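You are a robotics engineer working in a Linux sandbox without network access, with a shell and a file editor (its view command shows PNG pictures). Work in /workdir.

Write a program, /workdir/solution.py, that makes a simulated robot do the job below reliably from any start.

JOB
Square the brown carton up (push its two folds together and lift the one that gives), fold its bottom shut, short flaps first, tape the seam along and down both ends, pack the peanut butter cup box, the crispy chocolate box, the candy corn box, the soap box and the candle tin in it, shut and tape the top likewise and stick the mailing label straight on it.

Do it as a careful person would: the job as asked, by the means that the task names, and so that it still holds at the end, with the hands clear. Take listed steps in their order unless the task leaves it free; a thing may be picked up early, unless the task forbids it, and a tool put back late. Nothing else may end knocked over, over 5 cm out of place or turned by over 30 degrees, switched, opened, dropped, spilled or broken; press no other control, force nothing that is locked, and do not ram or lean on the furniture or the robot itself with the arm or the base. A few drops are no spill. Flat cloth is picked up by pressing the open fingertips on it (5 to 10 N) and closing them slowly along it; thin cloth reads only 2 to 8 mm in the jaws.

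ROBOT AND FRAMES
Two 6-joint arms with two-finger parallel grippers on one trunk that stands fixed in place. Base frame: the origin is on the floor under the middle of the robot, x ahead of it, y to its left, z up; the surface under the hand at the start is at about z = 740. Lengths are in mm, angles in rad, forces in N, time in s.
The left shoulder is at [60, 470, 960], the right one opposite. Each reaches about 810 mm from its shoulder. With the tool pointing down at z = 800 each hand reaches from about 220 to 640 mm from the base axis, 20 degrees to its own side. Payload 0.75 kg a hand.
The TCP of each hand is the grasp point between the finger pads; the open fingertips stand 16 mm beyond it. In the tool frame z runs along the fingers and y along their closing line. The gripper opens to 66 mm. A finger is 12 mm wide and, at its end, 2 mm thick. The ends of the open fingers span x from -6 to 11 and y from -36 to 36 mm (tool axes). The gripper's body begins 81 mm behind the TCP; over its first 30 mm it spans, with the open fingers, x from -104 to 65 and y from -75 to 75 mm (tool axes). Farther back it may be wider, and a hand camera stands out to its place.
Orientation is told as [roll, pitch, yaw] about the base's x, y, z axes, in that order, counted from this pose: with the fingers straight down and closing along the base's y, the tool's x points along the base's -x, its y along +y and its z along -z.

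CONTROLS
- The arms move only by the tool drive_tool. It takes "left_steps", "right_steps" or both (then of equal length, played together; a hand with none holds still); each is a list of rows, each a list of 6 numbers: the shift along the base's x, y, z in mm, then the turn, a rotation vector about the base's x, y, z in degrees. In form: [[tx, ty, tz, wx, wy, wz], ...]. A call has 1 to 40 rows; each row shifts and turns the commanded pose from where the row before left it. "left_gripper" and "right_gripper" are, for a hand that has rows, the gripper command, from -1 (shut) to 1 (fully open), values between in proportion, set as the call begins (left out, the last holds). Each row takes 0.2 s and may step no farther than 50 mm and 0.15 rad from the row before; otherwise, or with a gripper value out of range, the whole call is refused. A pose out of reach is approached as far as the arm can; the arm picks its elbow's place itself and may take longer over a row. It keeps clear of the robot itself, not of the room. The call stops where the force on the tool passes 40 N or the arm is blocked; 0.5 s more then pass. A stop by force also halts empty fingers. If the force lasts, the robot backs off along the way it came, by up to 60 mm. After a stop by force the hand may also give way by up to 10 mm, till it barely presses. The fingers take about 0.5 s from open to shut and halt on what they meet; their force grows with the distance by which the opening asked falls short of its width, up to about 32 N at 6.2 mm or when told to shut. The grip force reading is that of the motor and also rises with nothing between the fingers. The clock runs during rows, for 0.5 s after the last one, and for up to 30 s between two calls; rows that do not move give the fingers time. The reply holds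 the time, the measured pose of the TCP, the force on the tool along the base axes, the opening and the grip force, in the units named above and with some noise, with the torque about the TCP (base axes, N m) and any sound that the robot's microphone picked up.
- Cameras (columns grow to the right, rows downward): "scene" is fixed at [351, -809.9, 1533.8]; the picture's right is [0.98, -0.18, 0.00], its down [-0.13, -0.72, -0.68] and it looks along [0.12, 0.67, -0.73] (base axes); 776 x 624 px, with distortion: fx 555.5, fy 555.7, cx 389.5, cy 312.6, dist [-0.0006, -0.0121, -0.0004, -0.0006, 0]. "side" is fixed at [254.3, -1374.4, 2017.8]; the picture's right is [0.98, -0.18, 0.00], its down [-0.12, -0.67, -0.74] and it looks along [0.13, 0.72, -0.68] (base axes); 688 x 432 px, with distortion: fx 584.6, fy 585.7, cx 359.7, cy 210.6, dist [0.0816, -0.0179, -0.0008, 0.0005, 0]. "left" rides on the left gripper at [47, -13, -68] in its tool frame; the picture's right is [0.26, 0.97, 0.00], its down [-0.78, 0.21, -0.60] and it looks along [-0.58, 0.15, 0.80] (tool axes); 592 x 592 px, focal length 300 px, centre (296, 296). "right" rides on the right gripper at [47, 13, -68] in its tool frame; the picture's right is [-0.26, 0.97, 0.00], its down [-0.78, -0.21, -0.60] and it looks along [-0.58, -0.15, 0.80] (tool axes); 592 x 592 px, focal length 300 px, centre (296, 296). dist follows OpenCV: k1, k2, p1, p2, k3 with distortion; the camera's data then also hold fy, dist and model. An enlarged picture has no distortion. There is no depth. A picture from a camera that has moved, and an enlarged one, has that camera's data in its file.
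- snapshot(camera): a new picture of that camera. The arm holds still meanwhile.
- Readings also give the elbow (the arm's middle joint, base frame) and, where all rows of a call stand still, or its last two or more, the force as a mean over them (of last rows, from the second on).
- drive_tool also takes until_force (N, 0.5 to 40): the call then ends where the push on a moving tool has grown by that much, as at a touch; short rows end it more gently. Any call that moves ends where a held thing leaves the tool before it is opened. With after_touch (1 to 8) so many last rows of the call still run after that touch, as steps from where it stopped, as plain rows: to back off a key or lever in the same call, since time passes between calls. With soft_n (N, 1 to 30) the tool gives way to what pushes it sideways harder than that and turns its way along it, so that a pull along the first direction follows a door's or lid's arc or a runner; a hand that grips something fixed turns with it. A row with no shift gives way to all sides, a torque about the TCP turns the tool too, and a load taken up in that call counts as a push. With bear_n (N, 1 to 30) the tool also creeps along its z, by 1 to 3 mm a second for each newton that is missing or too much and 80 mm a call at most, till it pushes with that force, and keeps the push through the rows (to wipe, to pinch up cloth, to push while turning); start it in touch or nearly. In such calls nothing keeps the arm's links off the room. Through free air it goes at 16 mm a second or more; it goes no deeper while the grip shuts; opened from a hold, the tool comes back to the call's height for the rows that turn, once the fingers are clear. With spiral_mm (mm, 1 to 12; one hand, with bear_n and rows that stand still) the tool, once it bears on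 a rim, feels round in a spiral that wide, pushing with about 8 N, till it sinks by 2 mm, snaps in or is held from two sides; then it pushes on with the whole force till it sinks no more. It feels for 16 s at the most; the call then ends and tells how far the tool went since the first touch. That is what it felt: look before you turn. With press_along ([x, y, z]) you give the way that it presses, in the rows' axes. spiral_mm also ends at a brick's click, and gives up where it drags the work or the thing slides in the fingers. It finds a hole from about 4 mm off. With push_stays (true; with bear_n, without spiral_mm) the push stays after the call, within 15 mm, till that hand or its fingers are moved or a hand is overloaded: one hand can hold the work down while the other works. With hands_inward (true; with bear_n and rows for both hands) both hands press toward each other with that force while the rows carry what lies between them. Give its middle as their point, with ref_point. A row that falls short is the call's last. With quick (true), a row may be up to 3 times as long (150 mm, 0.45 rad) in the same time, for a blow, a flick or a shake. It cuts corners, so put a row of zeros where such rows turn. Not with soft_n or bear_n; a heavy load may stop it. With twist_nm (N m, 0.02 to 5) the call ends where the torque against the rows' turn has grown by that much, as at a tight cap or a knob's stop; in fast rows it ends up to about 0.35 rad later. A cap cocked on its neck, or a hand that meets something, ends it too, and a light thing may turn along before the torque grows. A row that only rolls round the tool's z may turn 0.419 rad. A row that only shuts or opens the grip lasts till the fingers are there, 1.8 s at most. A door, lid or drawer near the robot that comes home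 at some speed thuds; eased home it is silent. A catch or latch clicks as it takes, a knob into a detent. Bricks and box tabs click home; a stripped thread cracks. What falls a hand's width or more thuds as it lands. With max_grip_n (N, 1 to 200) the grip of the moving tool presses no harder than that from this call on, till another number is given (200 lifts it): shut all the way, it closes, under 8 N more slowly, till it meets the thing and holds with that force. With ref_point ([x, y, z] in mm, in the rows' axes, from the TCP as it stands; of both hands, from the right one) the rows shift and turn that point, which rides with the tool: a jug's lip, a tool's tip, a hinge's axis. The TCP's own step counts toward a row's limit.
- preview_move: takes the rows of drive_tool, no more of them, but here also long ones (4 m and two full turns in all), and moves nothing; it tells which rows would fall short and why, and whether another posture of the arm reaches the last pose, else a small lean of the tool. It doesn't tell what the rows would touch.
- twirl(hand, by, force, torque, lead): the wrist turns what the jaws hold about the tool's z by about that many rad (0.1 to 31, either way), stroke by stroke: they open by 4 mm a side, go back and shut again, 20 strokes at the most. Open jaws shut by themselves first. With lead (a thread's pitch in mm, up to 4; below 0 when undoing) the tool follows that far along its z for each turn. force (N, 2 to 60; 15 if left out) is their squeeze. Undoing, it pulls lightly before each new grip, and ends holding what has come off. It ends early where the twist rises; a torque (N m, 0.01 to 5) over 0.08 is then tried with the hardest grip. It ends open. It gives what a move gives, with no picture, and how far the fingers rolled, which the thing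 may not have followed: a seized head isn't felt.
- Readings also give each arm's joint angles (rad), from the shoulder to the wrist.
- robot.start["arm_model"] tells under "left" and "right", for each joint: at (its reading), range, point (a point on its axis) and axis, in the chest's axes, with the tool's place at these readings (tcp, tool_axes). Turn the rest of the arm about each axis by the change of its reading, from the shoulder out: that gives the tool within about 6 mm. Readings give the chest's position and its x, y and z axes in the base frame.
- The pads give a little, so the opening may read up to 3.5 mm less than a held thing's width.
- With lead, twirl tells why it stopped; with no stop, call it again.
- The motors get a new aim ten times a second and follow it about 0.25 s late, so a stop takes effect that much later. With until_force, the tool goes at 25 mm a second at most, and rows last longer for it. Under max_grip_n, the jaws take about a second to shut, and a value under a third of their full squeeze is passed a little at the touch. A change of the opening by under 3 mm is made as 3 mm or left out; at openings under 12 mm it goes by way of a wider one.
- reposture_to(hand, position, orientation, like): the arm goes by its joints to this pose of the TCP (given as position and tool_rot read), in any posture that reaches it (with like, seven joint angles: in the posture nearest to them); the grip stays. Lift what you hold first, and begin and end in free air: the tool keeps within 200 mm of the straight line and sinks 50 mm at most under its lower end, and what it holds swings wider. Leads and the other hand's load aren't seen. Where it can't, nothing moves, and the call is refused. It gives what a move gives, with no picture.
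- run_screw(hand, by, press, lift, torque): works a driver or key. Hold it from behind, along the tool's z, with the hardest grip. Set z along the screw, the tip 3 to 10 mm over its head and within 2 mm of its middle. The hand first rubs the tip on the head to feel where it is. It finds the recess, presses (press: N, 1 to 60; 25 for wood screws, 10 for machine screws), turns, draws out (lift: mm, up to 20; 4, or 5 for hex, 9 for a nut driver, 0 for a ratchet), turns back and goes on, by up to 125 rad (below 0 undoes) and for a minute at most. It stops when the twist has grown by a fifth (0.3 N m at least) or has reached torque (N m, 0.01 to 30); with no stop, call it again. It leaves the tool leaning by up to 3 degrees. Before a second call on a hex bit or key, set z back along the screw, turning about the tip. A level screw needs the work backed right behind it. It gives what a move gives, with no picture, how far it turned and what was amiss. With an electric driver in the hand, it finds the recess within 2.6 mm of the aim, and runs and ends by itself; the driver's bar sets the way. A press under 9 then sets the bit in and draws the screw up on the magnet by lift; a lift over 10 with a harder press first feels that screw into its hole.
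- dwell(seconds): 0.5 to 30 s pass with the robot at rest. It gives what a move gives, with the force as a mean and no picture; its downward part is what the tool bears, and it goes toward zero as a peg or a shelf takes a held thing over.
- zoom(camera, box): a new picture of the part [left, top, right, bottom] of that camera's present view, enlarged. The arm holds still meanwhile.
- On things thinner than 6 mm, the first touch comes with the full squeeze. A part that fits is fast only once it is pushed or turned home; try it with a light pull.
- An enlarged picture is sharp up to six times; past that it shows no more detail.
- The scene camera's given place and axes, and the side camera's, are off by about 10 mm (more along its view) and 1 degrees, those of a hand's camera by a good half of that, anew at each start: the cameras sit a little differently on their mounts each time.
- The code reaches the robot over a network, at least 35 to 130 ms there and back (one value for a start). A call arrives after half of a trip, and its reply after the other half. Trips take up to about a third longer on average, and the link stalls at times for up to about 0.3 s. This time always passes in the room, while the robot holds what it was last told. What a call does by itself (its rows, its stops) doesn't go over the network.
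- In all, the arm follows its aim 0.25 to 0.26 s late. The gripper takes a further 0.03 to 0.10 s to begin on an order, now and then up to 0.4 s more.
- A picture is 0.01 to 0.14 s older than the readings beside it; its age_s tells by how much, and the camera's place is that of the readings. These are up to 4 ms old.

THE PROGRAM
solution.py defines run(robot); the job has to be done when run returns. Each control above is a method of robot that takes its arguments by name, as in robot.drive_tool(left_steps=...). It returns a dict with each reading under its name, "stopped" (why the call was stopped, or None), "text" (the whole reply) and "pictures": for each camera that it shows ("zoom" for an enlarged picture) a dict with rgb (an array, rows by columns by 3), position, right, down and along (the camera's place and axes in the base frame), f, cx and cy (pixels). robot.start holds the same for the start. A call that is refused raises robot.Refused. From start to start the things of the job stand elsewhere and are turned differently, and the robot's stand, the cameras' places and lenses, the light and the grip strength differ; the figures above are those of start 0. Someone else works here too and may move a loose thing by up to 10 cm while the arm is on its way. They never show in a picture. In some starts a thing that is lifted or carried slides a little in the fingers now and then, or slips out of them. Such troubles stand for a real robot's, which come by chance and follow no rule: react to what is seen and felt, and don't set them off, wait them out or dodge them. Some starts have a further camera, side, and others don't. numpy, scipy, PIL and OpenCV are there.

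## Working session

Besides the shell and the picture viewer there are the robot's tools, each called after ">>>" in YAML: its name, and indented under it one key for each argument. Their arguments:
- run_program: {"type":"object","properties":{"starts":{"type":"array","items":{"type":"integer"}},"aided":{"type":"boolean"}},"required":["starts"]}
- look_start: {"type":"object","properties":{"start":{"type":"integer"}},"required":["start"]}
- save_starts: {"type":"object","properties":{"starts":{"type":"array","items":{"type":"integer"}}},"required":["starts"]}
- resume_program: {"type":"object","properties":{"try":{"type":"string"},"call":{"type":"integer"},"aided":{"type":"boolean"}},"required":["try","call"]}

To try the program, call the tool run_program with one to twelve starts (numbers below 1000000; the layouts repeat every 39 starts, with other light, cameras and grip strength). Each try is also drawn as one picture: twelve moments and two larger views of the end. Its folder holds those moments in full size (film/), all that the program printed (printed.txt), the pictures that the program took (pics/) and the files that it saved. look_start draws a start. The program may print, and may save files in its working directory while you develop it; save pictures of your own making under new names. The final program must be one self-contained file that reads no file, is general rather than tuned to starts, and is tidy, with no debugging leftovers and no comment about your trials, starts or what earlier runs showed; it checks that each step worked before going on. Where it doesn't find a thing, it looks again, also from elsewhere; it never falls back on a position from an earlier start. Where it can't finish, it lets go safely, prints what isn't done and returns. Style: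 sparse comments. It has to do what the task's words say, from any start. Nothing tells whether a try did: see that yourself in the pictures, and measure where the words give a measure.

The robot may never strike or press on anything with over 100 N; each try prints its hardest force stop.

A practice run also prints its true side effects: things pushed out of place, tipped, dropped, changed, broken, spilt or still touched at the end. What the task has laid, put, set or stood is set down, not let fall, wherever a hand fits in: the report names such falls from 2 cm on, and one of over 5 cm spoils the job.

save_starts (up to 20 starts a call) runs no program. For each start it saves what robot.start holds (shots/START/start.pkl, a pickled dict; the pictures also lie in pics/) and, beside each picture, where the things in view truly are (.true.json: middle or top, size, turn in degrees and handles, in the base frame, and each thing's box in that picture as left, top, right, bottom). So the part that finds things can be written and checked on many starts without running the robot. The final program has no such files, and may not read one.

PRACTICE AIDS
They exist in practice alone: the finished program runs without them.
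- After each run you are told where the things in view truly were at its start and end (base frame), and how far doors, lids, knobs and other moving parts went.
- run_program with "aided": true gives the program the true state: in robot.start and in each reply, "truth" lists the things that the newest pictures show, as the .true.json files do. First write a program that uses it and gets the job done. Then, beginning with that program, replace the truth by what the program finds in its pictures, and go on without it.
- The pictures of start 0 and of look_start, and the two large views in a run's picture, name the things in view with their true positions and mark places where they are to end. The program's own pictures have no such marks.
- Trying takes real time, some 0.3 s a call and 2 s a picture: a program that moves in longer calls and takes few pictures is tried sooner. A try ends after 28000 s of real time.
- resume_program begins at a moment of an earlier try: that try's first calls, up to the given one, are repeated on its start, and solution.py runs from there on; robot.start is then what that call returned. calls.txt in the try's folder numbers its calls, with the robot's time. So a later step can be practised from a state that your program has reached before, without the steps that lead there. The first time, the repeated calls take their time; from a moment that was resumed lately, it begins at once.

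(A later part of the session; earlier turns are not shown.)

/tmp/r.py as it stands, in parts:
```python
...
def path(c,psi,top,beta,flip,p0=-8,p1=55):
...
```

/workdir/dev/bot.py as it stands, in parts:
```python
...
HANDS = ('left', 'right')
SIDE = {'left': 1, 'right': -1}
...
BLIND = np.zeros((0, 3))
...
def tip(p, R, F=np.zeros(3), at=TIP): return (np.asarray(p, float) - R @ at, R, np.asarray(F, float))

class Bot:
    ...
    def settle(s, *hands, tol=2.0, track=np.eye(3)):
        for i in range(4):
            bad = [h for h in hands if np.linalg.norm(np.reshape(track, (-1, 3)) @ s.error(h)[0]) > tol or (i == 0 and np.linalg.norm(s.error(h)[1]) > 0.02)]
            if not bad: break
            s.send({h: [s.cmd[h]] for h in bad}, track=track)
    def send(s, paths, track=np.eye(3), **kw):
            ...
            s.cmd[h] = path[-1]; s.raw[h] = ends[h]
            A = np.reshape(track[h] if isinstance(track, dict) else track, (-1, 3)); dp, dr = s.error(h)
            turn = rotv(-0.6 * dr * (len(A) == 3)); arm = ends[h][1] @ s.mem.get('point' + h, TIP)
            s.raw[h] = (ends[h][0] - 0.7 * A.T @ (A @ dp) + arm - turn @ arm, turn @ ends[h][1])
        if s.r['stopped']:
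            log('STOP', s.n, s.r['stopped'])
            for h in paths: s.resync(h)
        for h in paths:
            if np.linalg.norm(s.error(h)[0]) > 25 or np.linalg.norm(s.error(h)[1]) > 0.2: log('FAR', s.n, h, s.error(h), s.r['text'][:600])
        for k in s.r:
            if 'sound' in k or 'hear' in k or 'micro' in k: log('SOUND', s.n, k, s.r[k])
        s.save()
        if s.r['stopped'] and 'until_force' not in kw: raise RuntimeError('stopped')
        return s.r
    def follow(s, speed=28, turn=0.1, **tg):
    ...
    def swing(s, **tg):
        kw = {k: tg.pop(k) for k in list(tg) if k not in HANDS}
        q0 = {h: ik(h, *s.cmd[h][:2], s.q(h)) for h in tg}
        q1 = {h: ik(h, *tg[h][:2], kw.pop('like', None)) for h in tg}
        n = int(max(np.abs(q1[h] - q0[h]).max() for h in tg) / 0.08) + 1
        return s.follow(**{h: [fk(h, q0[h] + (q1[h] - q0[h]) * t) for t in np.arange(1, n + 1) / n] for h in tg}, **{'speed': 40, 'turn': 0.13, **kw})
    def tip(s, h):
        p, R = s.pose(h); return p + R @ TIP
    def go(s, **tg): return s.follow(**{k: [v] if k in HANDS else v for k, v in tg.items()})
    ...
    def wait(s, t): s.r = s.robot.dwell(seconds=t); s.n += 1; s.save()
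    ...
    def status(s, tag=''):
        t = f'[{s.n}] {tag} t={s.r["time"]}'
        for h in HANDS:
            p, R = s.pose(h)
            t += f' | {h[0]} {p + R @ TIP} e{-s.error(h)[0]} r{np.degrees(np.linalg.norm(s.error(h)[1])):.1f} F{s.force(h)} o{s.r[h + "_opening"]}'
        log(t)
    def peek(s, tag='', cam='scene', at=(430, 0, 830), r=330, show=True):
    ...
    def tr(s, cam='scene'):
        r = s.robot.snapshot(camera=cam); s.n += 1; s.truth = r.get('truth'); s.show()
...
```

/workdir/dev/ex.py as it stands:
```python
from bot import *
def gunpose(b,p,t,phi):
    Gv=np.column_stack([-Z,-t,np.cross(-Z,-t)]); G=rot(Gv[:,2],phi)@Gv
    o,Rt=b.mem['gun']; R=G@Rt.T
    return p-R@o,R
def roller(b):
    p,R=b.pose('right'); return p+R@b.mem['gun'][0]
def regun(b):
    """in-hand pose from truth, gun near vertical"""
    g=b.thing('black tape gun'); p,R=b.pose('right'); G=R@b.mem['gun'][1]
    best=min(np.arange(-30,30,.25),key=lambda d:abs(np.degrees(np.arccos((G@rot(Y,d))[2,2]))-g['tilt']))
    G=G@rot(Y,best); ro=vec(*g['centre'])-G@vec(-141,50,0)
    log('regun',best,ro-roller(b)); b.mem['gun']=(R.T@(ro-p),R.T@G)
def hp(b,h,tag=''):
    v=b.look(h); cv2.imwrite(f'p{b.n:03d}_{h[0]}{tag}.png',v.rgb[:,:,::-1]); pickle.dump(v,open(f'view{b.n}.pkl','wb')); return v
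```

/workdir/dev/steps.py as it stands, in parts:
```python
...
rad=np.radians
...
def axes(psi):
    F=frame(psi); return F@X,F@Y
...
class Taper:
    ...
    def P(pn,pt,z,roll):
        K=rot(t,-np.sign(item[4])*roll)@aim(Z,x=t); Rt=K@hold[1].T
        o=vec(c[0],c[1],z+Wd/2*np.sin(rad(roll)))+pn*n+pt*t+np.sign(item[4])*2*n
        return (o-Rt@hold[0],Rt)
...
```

View /workdir/v/a.png

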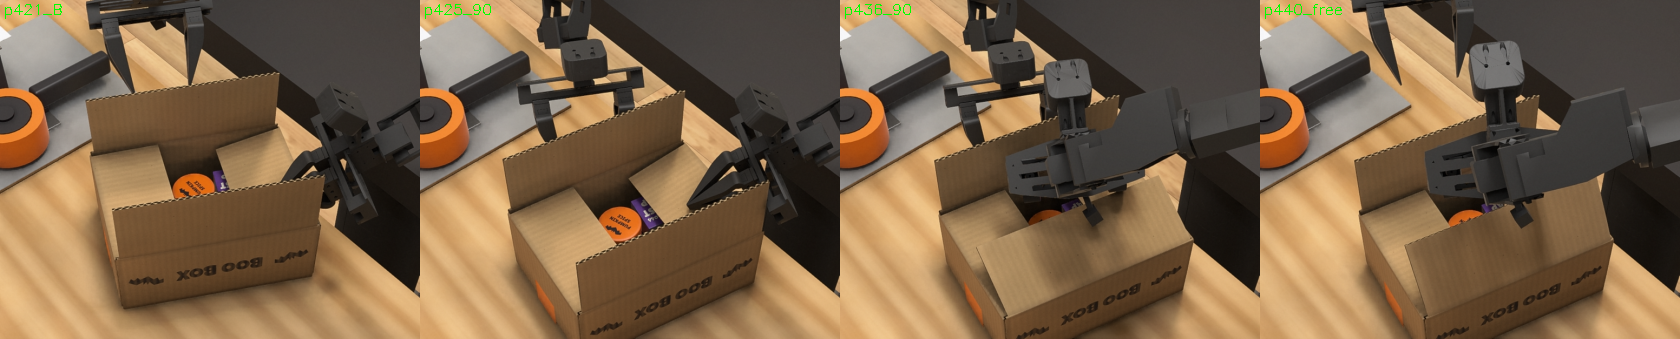

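```bash
cd /workdir; sed -i "s/log('FAR', s.n, h, s.error(h), s.r\['text'\]\[:600\])/log('FAR', s.n, h, s.error(h)[0], [l for l in s.r['text'].split('\\\\n') if not l.startswith(('left','right','time','chest'))][:3])/" dev/bot.py; grep "^\[\|^   " runs/046_start16/log.txt | head -12 | cut -c1-220
```

```text
[414] resumed t=769.5 | l [378.4  95.5 946.7] e[-2.8 -0.1  0.6] r2.2 F[ 2.9 -2.3 -1.3] o52.8 | r [ 378.8 -100.3  950.8] e[-0.6 -1.   0.3] r1.8 F[ 0.2  0.8 -1.8] o53.2
[419] pre t=779.3 | l [328.4  66.1 889.5] e[-0.7 -1.2 -0.7] r0.4 F[-0.8 -0.1 -3.7] o0.0 | r [ 368.1 -121.8  898. ] e[0.5 0.3 0. ] r0.2 F[-3.  -2.3  1.5] o66.0
[420] B t=782.0 | l [352.8  57.8 835.6] e[ 1.4  2.5 -1.5] r0.8 F[0.5 3.  4.7] o0.0 | r [ 367.7 -121.   898.4] e[0.1 1.2 0.4] r0.2 F[-1.9 -2.2  0.4] o66.0
      C [360.0, -91.0, 792.0] y152.0 t90, back B=90, back T=-0, back wall=92, front B=90, front T=1, left B=96, left T=90, right B=90, right T=102, right wall=88
[422] 45 t=784.2 | l [353.   57.9 835. ] e[ 1.6  2.6 -2.1] r0.9 F[-0.2  2.1  4.6] o0.0 | r [396.5 -73.5 880.4] e[ 0.4 -4.2 -4.3] r0.6 F[-3.1 -5.7 -0.1] o66.0
      C [395.0, -65.0, 792.0] y166.0 t90, back B=90, back T=-0, back wall=92, front B=90, front T=5, left B=96, left T=90, left wall=88, right B=90, right T=102, right wall=88
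[424] 90 t=786.6 | l [352.9  58.3 833.9] e[ 1.5  3.1 -3.2] r1.3 F[-0.6  2.2  3.9] o0.0 | r [404.6 -61.4 838. ] e[-0.5 -8.8 -9. ] r1.4 F[-4.7 -8.8  6.5] o65.8
      C [406.0, -49.0, 792.0] y168.0 t90, back B=90, back T=2, back wall=92, front B=90, front T=2, left B=96, left T=90, left wall=88, right B=90, right T=102, right wall=88
[426] away t=789.4 | l [313.5 174.5 914.9] e[ 0.  -3.4  3.6] r0.7 F[ 0.7 -2.9 -1.3] o0.0 | r [404.7 -61.1 837.9] e[-0.3 -8.5 -9.1] r1.3 F[-2.1 -5.9  4.8] o65.8
      C [406.0, -48.0, 792.0] y168.0 t90, back B=90, back T=1, back wall=92, front B=90, front T=2, left B=96, left T=90, left wall=88, right B=90, right T=87, right wall=88
[433] 45 t=806.9 | l [375.6  14.8 889.4] e[-24.3 -28.5   4.7] r2.9 F[-0.9  0.2  7.5] o65.5 | r [404.2 -59.7 837. ] e[ -0.9  -7.1 -10. ] r1.4 F[-0.1 -2.8  3.8] o65.8
      C [406.0, -45.0, 792.0] y170.0 t90, back B=90, back T=33, back wall=92, front B=90, front T=1, left B=96, left T=90, left wall=88, right B=90, right T=88, right wall=88
```

```bash
cd /workdir
cat >> dev/steps.py <<'EOF'
def long_arc3(h,c,psi,hz,angles,press=0,along=30,out=0,side=0):
    n,t=axes(psi); s=SIDE[h]; P=[]
    for a in angles:
        A=rad(a); tau=rad(np.interp(a,[0,90],[32,25])); m=-s*n*np.cos(A)-Z*np.sin(A); r=np.interp(a,[0,90],[68,54])
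        R=aim(-s*n*np.sin(tau)-Z*np.cos(tau),x=t); k=np.sign(R[:,1]@(-s*n))
        p=vec(c[0],c[1],hz+r*np.cos(A))+s*n*(86.5-r*np.sin(A))-(2+out)*m+along*t
        P.append(tip(p,R,m*(np.interp(a,[0,8,90],[0,2.5,3])+press)+side*n,at=vec(4,34*k,16)))
    return P
EOF
cat > solution.py <<'EOF'
import sys; sys.path.insert(0,'/workdir/dev')
from steps import *
def run(robot):
    b=Bot(robot,'045_start16',414); b.watch=['black tape gun','C']
    c=vec(398,-13,0); psi=61.7; n,t=axes(psi); hz=843
    RB=aim(-t*np.sin(rad(62))-Z*np.cos(rad(62)),x=-Z)
    def B(a,f=0,out=0,side=0):
        A=rad(a); m=-t*np.cos(A)-Z*np.sin(A)
        return tip(c+66*n+t*(121.5-46*np.sin(A))+Z*(839+46*np.cos(A))-m*(4+out),RB,m*f-side*n)
    R=long_arc3('right',c,psi,hz,[0],out=20)[0]
    b.go(**{h:(b.cmd[h][0]+Z*25+SIDE[h]*n*40,b.cmd[h][1]) for h in HANDS})
    b.swing(left=(B(55)[0]+t*110+Z*70,RB),right=(R[0]-n*10+Z*60,R[1]),left_gripper=.55,right_gripper=1)
    b.go(left=B(55,out=25),right=R); b.settle(*HANDS); b.status('pre')
    b.follow(left=[B(55),B(70,1),B(85,2),B(98,2.5)],speed=8,track=[n]); b.status('B'); b.peek('B',at=(400,0,850),r=250)
    A=np.arange(0,46,7.5)
    b.follow(right=long_arc3('right',c,psi,hz,A),left=[B(98,2.5,side=min(2,a/5)) for a in A],track=dict(right=[t],left=BLIND)); b.status('45'); b.tr()
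    A=np.arange(52.5,91,7.5)
    b.follow(right=long_arc3('right',c,psi,hz,A),left=[B(98,2.5,side=2*np.cos(rad(a))) for a in A],track=dict(right=[t],left=BLIND)); b.status('90'); b.peek('90',at=(400,0,850),r=250)
    L=long_arc3('left',c,psi,hz,[0],out=20)[0]
    b.follow(left=[B(80),(B(80)[0]+t*100+Z*40,RB),(B(80)[0]+t*100+Z*70+n*90,RB)],track=BLIND); b.status('away'); b.tr()
    b.swing(left=(L[0]+n*25+Z*30,L[1]),left_gripper=1); b.go(left=L); b.settle('left')
    A=np.arange(0,46,7.5)
    b.follow(left=long_arc3('left',c,psi,hz,A),right=[long_arc3('right',c,psi,hz,[90],side=min(2,a/5))[0] for a in A],track=dict(left=[t],right=BLIND)); b.status('45'); b.tr()
    A=np.arange(52.5,91,7.5)
    b.follow(left=long_arc3('left',c,psi,hz,A),right=[long_arc3('right',c,psi,hz,[90],side=2*np.cos(rad(a)))[0] for a in A],track=dict(left=[t],right=BLIND)); b.status('90'); b.peek('90',at=(400,0,850),r=250)
    b.wait(10)
    b.follow(**{h:long_arc3(h,c,psi,hz,[80,70,60,50,40],press=-2) for h in HANDS},track=BLIND)
    b.go(**{h:(b.cmd[h][0]+Z*50+SIDE[h]*n*30,b.cmd[h][1]) for h in HANDS}); b.peek('free',at=(400,0,850),r=250); b.wait(.5)
EOF
python3 dev/mock.py | cut -c1-200
```

```text
mock ok 47
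```

```bash
cd /workdir; cat solution.py; echo ------; cat dev/steps.py; echo ------
```

```text
import sys; sys.path.insert(0,'/workdir/dev')
from steps import *
def run(robot):
    b=Bot(robot,'045_start16',414); b.watch=['black tape gun','C']
    c=vec(398,-13,0); psi=61.7; n,t=axes(psi); hz=843
    RB=aim(-t*np.sin(rad(62))-Z*np.cos(rad(62)),x=-Z)
    def B(a,f=0,out=0,side=0):
        A=rad(a); m=-t*np.cos(A)-Z*np.sin(A)
        return tip(c+66*n+t*(121.5-46*np.sin(A))+Z*(839+46*np.cos(A))-m*(4+out),RB,m*f-side*n)
    R=long_arc3('right',c,psi,hz,[0],out=20)[0]
    b.go(**{h:(b.cmd[h][0]+Z*25+SIDE[h]*n*40,b.cmd[h][1]) for h in HANDS})
    b.swing(left=(B(55)[0]+t*110+Z*70,RB),right=(R[0]-n*10+Z*60,R[1]),left_gripper=.55,right_gripper=1)
    b.go(left=B(55,out=25),right=R); b.settle(*HANDS); b.status('pre')
    b.follow(left=[B(55),B(70,1),B(85,2),B(98,2.5)],speed=8,track=[n]); b.status('B'); b.peek('B',at=(400,0,850),r=250)
    A=np.arange(0,46,7.5)
    b.follow(right=long_arc3('right',c,psi,hz,A),left=[B(98,2.5,side=min(2,a/5)) for a in A],track=dict(right=[t],left=BLIND)); b.status('45'); b.tr()
    A=np.arange(52.5,91,7.5)
    b.follow(right=long_arc3('right',c,psi,hz,A),left=[B(98,2.5,side=2*np.cos(rad(a))) for a in A],track=dict(right=[t],left=BLIND)); b.status('90'); b.peek('90',at=(400,0,850),r=250)
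    L=long_arc3('left',c,psi,hz,[0],out=20)[0]
    b.follow(left=[B(80),(B(80)[0]+t*100+Z*40,RB),(B(80)[0]+t*100+Z*70+n*90,RB)],track=BLIND); b.status('away'); b.tr()
    b.swing(left=(L[0]+n*25+Z*30,L[1]),left_gripper=1); b.go(left=L); b.settle('left')
    A=np.arange(0,46,7.5)
    b.follow(left=long_arc3('left',c,psi,hz,A),right=[long_arc3('right',c,psi,hz,[90],side=min(2,a/5))[0] for a in A],track=dict(left=[t],right=BLIND)); b.status('45'); b.tr()
    A=np.arange(52.5,91,7.5)
    b.follow(left=long_arc3('left',c,psi,hz,A),right=[long_arc3('right',c,psi,hz,[90],side=2*np.cos(rad(a)))[0] for a in A],track=dict(left=[t],right=BLIND)); b.status('90'); b.peek('90',at=(400,0,850),r=250)
    b.wait(10)
    b.follow(**{h:long_arc3(h,c,psi,hz,[80,70,60,50,40],press=-2) for h in HANDS},track=BLIND)
    b.go(**{h:(b.cmd[h][0]+Z*50+SIDE[h]*n*30,b.cmd[h][1]) for h in HANDS}); b.peek('free',at=(400,0,850),r=250); b.wait(.5)
------
from ex import *
rad=np.radians
def frame(yaw): return Rz(rad(yaw))
def square(b,c,yaw):
    F=frame(yaw); W=lambda x,y,z: vec(c[0],c[1],0)+F@vec(x,y,z)
    RL=F@aim(vec(0,-np.sin(0.7),-np.cos(0.7)),y=X)
    RR=lambda t: F@aim(vec(0,np.sin(rad(t)),-np.cos(rad(t))),y=-X)
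    b.go(left=tip(W(0,216,800),RL),right=tip(W(0,-216,830),RR(12)))
    b.go(left=tip(W(0,214,756),RL),right=tip(W(0,-216,758),RR(12)),speed=12)
    b.settle(*HANDS,tol=3)
    b.go(left=tip(W(0,212,742),RL),right=tip(W(0,-216,745),RR(12)),speed=5)
    b.go(left=tip(W(0,203,742),RL),right=tip(W(0,-190,745),RR(12)),speed=5); b.status('pushed')
    def arc(a0,a1,hinge=-35,step=4):
        P=[]
        for a in np.linspace(a0,a1,int(abs(a1-a0)/step)+1)[1:]:
            t=rad(a); r=158; off=np.interp(a,[0,30,60],[0,4,7])
            P.append(tip(W(0,hinge-r*np.cos(t)-off*np.sin(t),745+r*np.sin(t)-off*np.cos(t)),RR(np.interp(a,[0,10,45,135],[12,12,40,45]))))
        return P
    b.follow(right=arc(0,84)); b.status('84')
    hinge=-35
    top=lambda a,dz: tip(W(0,hinge+85-173*np.cos(rad(a)),744+173*np.sin(rad(a))+dz),RL)
    b.follow(left=[tip(W(0,250,790),RL),tip(W(0,250,950),RL),top(81,35)]); b.tr()
    b.go(left=top(81,-10),speed=8); b.status('top'); b.tr()
    A=np.linspace(81,135,13)[1:]
    b.shift('right',F@vec(0,-60,30)); b.tr()
    b.follow(left=[top(a,-10) for a in A]); b.status('135'); b.tr()
    b.grip('left',1,40); b.grip('left',1,15); b.tr()
    b.follow(left=[top(a,dz) for a,dz in zip(np.linspace(135,90,7),np.linspace(-10,-4,7))]); b.status('90'); b.tr()
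    b.go(left=top(90,50)); b.tr()
def clamp(c,R,ax,k,half,tilt=30,at=(0,0,0),yaw=0,force=0):
    """poses of both hands pressing on opposite walls; ax points from right to left hand"""
    out={}
    for h in HANDS:
        n=-SIDE[h]*(R@ax); y=SIDE[h]*(R@k); m=np.cross(y,n)
        t=rad(tilt)*(m@-Z)+rad(yaw)*(m@np.cross(Z,n))
        out[h]=tip(c+R@vec(*at)-n*half,aim(n*np.cos(t)+m*np.sin(t),y=y),n*force)
    return out
def both(P): return {h:[p[h] for p in P] for h in HANDS}
def carton(b):
    """true carton frame: x long (right->left wall), y front->back wall, z bottom->top"""
    T={t['name']:vec(*t['centre']) for t in b.truth if 'centre' in t}
    n='brown carton '
    return T
def short_arc(c,F,hz,a0,a1,step=8):
    P=[]
    for a in np.linspace(a0,a1,max(2,int(abs(a1-a0)/step)+1)):
        r=np.interp(a,[0,90,135],[55,55,55]); t=rad(a); tau=rad(np.interp(a,[0,70,120,150],[45,40,22,2])); o={}
        for h in HANDS:
            s=SIDE[h]; p=vec(0,s*(121.5-r*np.sin(t)+5*np.cos(t)),hz+r*np.cos(t)+3*np.sin(t))
            o[h]=tip(vec(*c[:2],0)+F@p,F@aim(vec(0,-s*np.sin(tau),-np.cos(tau)),y=s*X))
        P.append(o)
    return both(P)
def pinch(c,R,tau,at,out=0,half=121.5):
    """both hands on the short flaps. R columns: u (toward left hand), w (toward the pinched end), v"""
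    u,w,v=R.T; t=rad(tau); z=-w*np.cos(t)+v*np.sin(t)
    return {h:(c+SIDE[h]*half*u+at[0]*w+at[1]*v-out*z,aim(z,y=u),np.zeros(3)) for h in HANDS}
def axes(psi):
    F=frame(psi); return F@X,F@Y
def long_pinch(c,psi,z,out=0,splay=0):
    n,t=axes(psi); o={}
    for h,tilt,along in (('left',25,55),('right',5,10)):
        s=SIDE[h]; K=rot(t,s*splay); d=-s*t*np.sin(rad(tilt))-K@Z*np.cos(rad(tilt))
        o[h]=(vec(c[0],c[1],z-73)+K@Z*73+s*(86.5*n+along*t)-out*d,aim(d,y=s*K@n))
    return o
def long_arc(c,psi,hz,a0,a1,step=8,sink=0,force=0):
    n,t=axes(psi); P=[]
    for a in np.linspace(a0,a1,max(2,int(abs(a1-a0)/step)+1)):
        r=55; A=rad(a); tau=rad(np.interp(a,[0,90],[50,40])); o={}
        for h in HANDS:
            s=SIDE[h]; p=vec(c[0],c[1],hz+r*np.cos(A)+4*np.sin(A)-sink)+s*n*(86.5-r*np.sin(A)+5*np.cos(A))+s*25*t
            o[h]=tip(p,aim(-s*n*np.sin(tau)-Z*np.cos(tau),y=-s*t),-Z*force)
        P.append(o)
    return both(P)
class Taper:
    def __init__(s,b,c,psi): s.b=b; s.c=vec(c[0],c[1],0); s.n,s.t=axes(psi)
    def G(s,u,z,phi,ft=0,fz=0): return (*gunpose(s.b,s.c+u*s.t+z*Z,s.t,phi),ft*s.t-fz*Z)
    def st(s,tag,at=None,r=130,cam='scene'):
        b=s.b; b.status(tag); d=roller(b)-s.c; G=b.pose('right')[1]@b.mem['gun'][1]; F=b.force('right')
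        b.peek(tag,at=roller(b) if at is None else at,r=r,cam=cam,show=False); g=b.thing('black tape gun'); C=b.thing('brown carton')
        e=(vec(*g['centre'])-s.c-G@vec(-141,50,0)) if g else np.zeros(3)
        log('   roller t,n,z',vec(d@s.t,d@s.n,d[2]),'phi %.1f'%np.degrees(np.arctan2(-G[:,0]@s.t,-G[2,0])),'via truth',vec(e@s.t,e@s.n,e[2]),'Ft %.1f'%(F@s.t),C and (C['centre'],C['yaw'],C['tilt']),
            [round(x['now']) for x in b.truth if x['name'] in('brown carton back bottom flap','brown carton front bottom flap')])
    def roll(s,*way,speed=5,**kw):
        b=s.b; W=[vec(*b.mem.get('way',way[0]))]+[vec(*w) for w in way]; P=[]
        for a,c in zip(W,W[1:]):
            k=int(max(np.linalg.norm((c-a)[:2])/speed,abs(c[2]-a[2])/1.5,np.abs((c-a)[3:]).max()/1))+1
            P+=[s.G(*(a+(c-a)*f)) for f in np.arange(1,k+1)/k]
        b.mem['way']=way[-1]
        return b.follow(right=P,**{'track':[s.n],**kw})
def eye(h,C,at,up=Z,roll=0):
    """tool pose that puts the hand camera at C looking at a point"""
    a=unit(np.asarray(at,float)-C); r=unit(np.cross(a,up)); Rc=np.column_stack([r,np.cross(a,r),a])@Rz(rad(roll)); R=Rc@MOUNT_R[h].T
    return (C-R@MOUNT_T[h],R)
def clamp2(c,K,a,force=0,out=0,tilt=33):
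    """K columns: n, t, up of the carton as it stood at the start; a: angle of the pointing direction from -up toward -t"""
    n,t,u=K.T; o={}
    for h in HANDS:
        m=-u*np.cos(rad(a[h]))-t*np.sin(rad(a[h])); i=-SIDE[h]*n; T=rad(tilt); z=i*np.cos(T)+m*np.sin(T); x=i*np.sin(T)-m*np.cos(T)
        o[h]=tip(c-i*(88.5+out),aim(z,x=x),i*force,at=vec(9,0,16))
    return o

def clamp3(c,psi,roll,force=0,out=0,half=88.5,dip=8):
    """fingertips on opposite walls; roll 0 = D405 down, 180 = D405 up; dip = pointing down"""
    n,t=axes(psi); o={}
    for h in HANDS:
        i=-SIDE[h]*n; x=rot(n,-roll)@Z
        R=aim(i,x=x); R=rot(R[:,1],dip*np.cos(rad(roll))*np.sign(np.cross(R[:,1],R[:,2])@-R[:,0]))@R
        o[h]=tip(c-i*(half+out),R,i*force)
    return o
def true_carton(b):
    b.tr(); W={k:b.thing('brown carton'+k) for k in ('',' back wall',' left wall',' right wall')}; return W
ITEMS=[('peanut butter cup box',110,52,28,-33,32,0,0,0),('crispy chocolate box',105,50,26,33,42,0,0,0),('candy corn box',85,50,30,33,42,26,0,0),('soap box',75,50,30,-33,70,28,17,0),('candle tin',54,54,36,-33,0,28,0,8)]

def pack(b,c,psi,item,roll=18):
    name,L,Wd,H,pn,pt,base,off,lean=item; n,t=axes(psi)
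    b.tr(); T=b.thing(name); p=vec(*T['centre']); yaw=T['yaw'] if L>Wd else 150
    best=None
    for k in (0,180):
        x=frame(yaw+k)@X; R=aim(-Z,x=x); R=rot(R[:,1],lean)@R
        if (R[:,2]@x)>0: R=aim(-Z,x=x); R=rot(R[:,1],-lean)@R
        g=tip(vec(p[0],p[1],746+H-16)-off*x,R)[:2]; q=ik('left',*g)
        if q is not None and (best is None or abs(q[5]+1)<best[0]): best=(abs(q[5]+1),g,x)
    _,g,x=best; R=g[1]; hold=(R.T@(vec(p[0],p[1],746)-g[0]),R.T@aim(Z,x=x))
    b.swing(left=(g[0]+Z*70,R),left_gripper=1); b.go(left=(g[0]+Z*28,R)); b.settle('left'); b.go(left=g,speed=8); b.status('at')
    b.grip('left',-1,3,max_grip_n=18); b.status('shut')
    def P(pn,pt,z,roll):
        K=rot(t,-np.sign(item[4])*roll)@aim(Z,x=t); Rt=K@hold[1].T
        o=vec(c[0],c[1],z+Wd/2*np.sin(rad(roll)))+pn*n+pt*t+np.sign(item[4])*2*n
        return (o-Rt@hold[0],Rt)
    b.go(left=(g[0]+Z*120,R))
    floor=747.5+base
    b.follow(left=[(g[0]*.7+.3*P(0,0,0,0)[0]*(1,1,0)+Z*(960-.7*g[0][2]),R)]); b.swing(left=P(pn,42+off,945,roll)); b.settle('left'); b.status('over')
    b.go(left=P(pn,42+off if off else pt,floor+40,roll),speed=20); b.status('in')
    b.go(left=P(pn,pt-8,floor+8,roll),speed=10); b.settle('left'); b.go(left=P(pn,pt,floor-1,roll),speed=4); b.status('down')
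    b.peek(name[:4],at=vec(c[0],c[1],850),r=200); T=b.thing(name); log('   ',T and (T['centre'],T['yaw'],T['tilt']))
    b.grip('left',(Wd+9)/33-1,3); b.go(left=P(pn,pt,floor+25,roll),speed=8,track=BLIND); b.go(left=P(pn,42+off if off else pt,floor+60,roll),track=BLIND); b.go(left=P(pn,42+off,940,roll)); b.status('out')
    b.go(left=(vec(400,250,980),b.cmd['left'][1]))
    hp(b,'left'); b.tr()
    for i in ITEMS:
        T=b.thing(i[0])
        if T and T['centre'][1]<200: log('   ',i[0],(frame(psi).T@(vec(*T['centre'])-c*(1,1,0))),T['yaw'],T['tilt'])
def long_arc2(h,c,psi,hz,angles,press=0,along=25):
    n,t=axes(psi); s=SIDE[h]; P=[]
    for a in angles:
        A=rad(a); tau=rad(np.interp(a,[0,90],[50,40])); m=-s*n*np.cos(A)-Z*np.sin(A)
        p=vec(c[0],c[1],hz+55*np.cos(A))+s*n*(86.5-55*np.sin(A))-4*m+s*along*t
        P.append(tip(p,aim(-s*n*np.sin(tau)-Z*np.cos(tau),y=-s*t),m*(np.interp(a,[0,10,90],[0,1.5,3])+press)))
    return P
def long_arc3(h,c,psi,hz,angles,press=0,along=30,out=0,side=0):
    n,t=axes(psi); s=SIDE[h]; P=[]
    for a in angles:
        A=rad(a); tau=rad(np.interp(a,[0,90],[32,25])); m=-s*n*np.cos(A)-Z*np.sin(A); r=np.interp(a,[0,90],[68,54])
        R=aim(-s*n*np.sin(tau)-Z*np.cos(tau),x=t); k=np.sign(R[:,1]@(-s*n))
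        p=vec(c[0],c[1],hz+r*np.cos(A))+s*n*(86.5-r*np.sin(A))-(2+out)*m+along*t
        P.append(tip(p,R,m*(np.interp(a,[0,8,90],[0,2.5,3])+press)+side*n,at=vec(4,34*k,16)))
    return P
------
```

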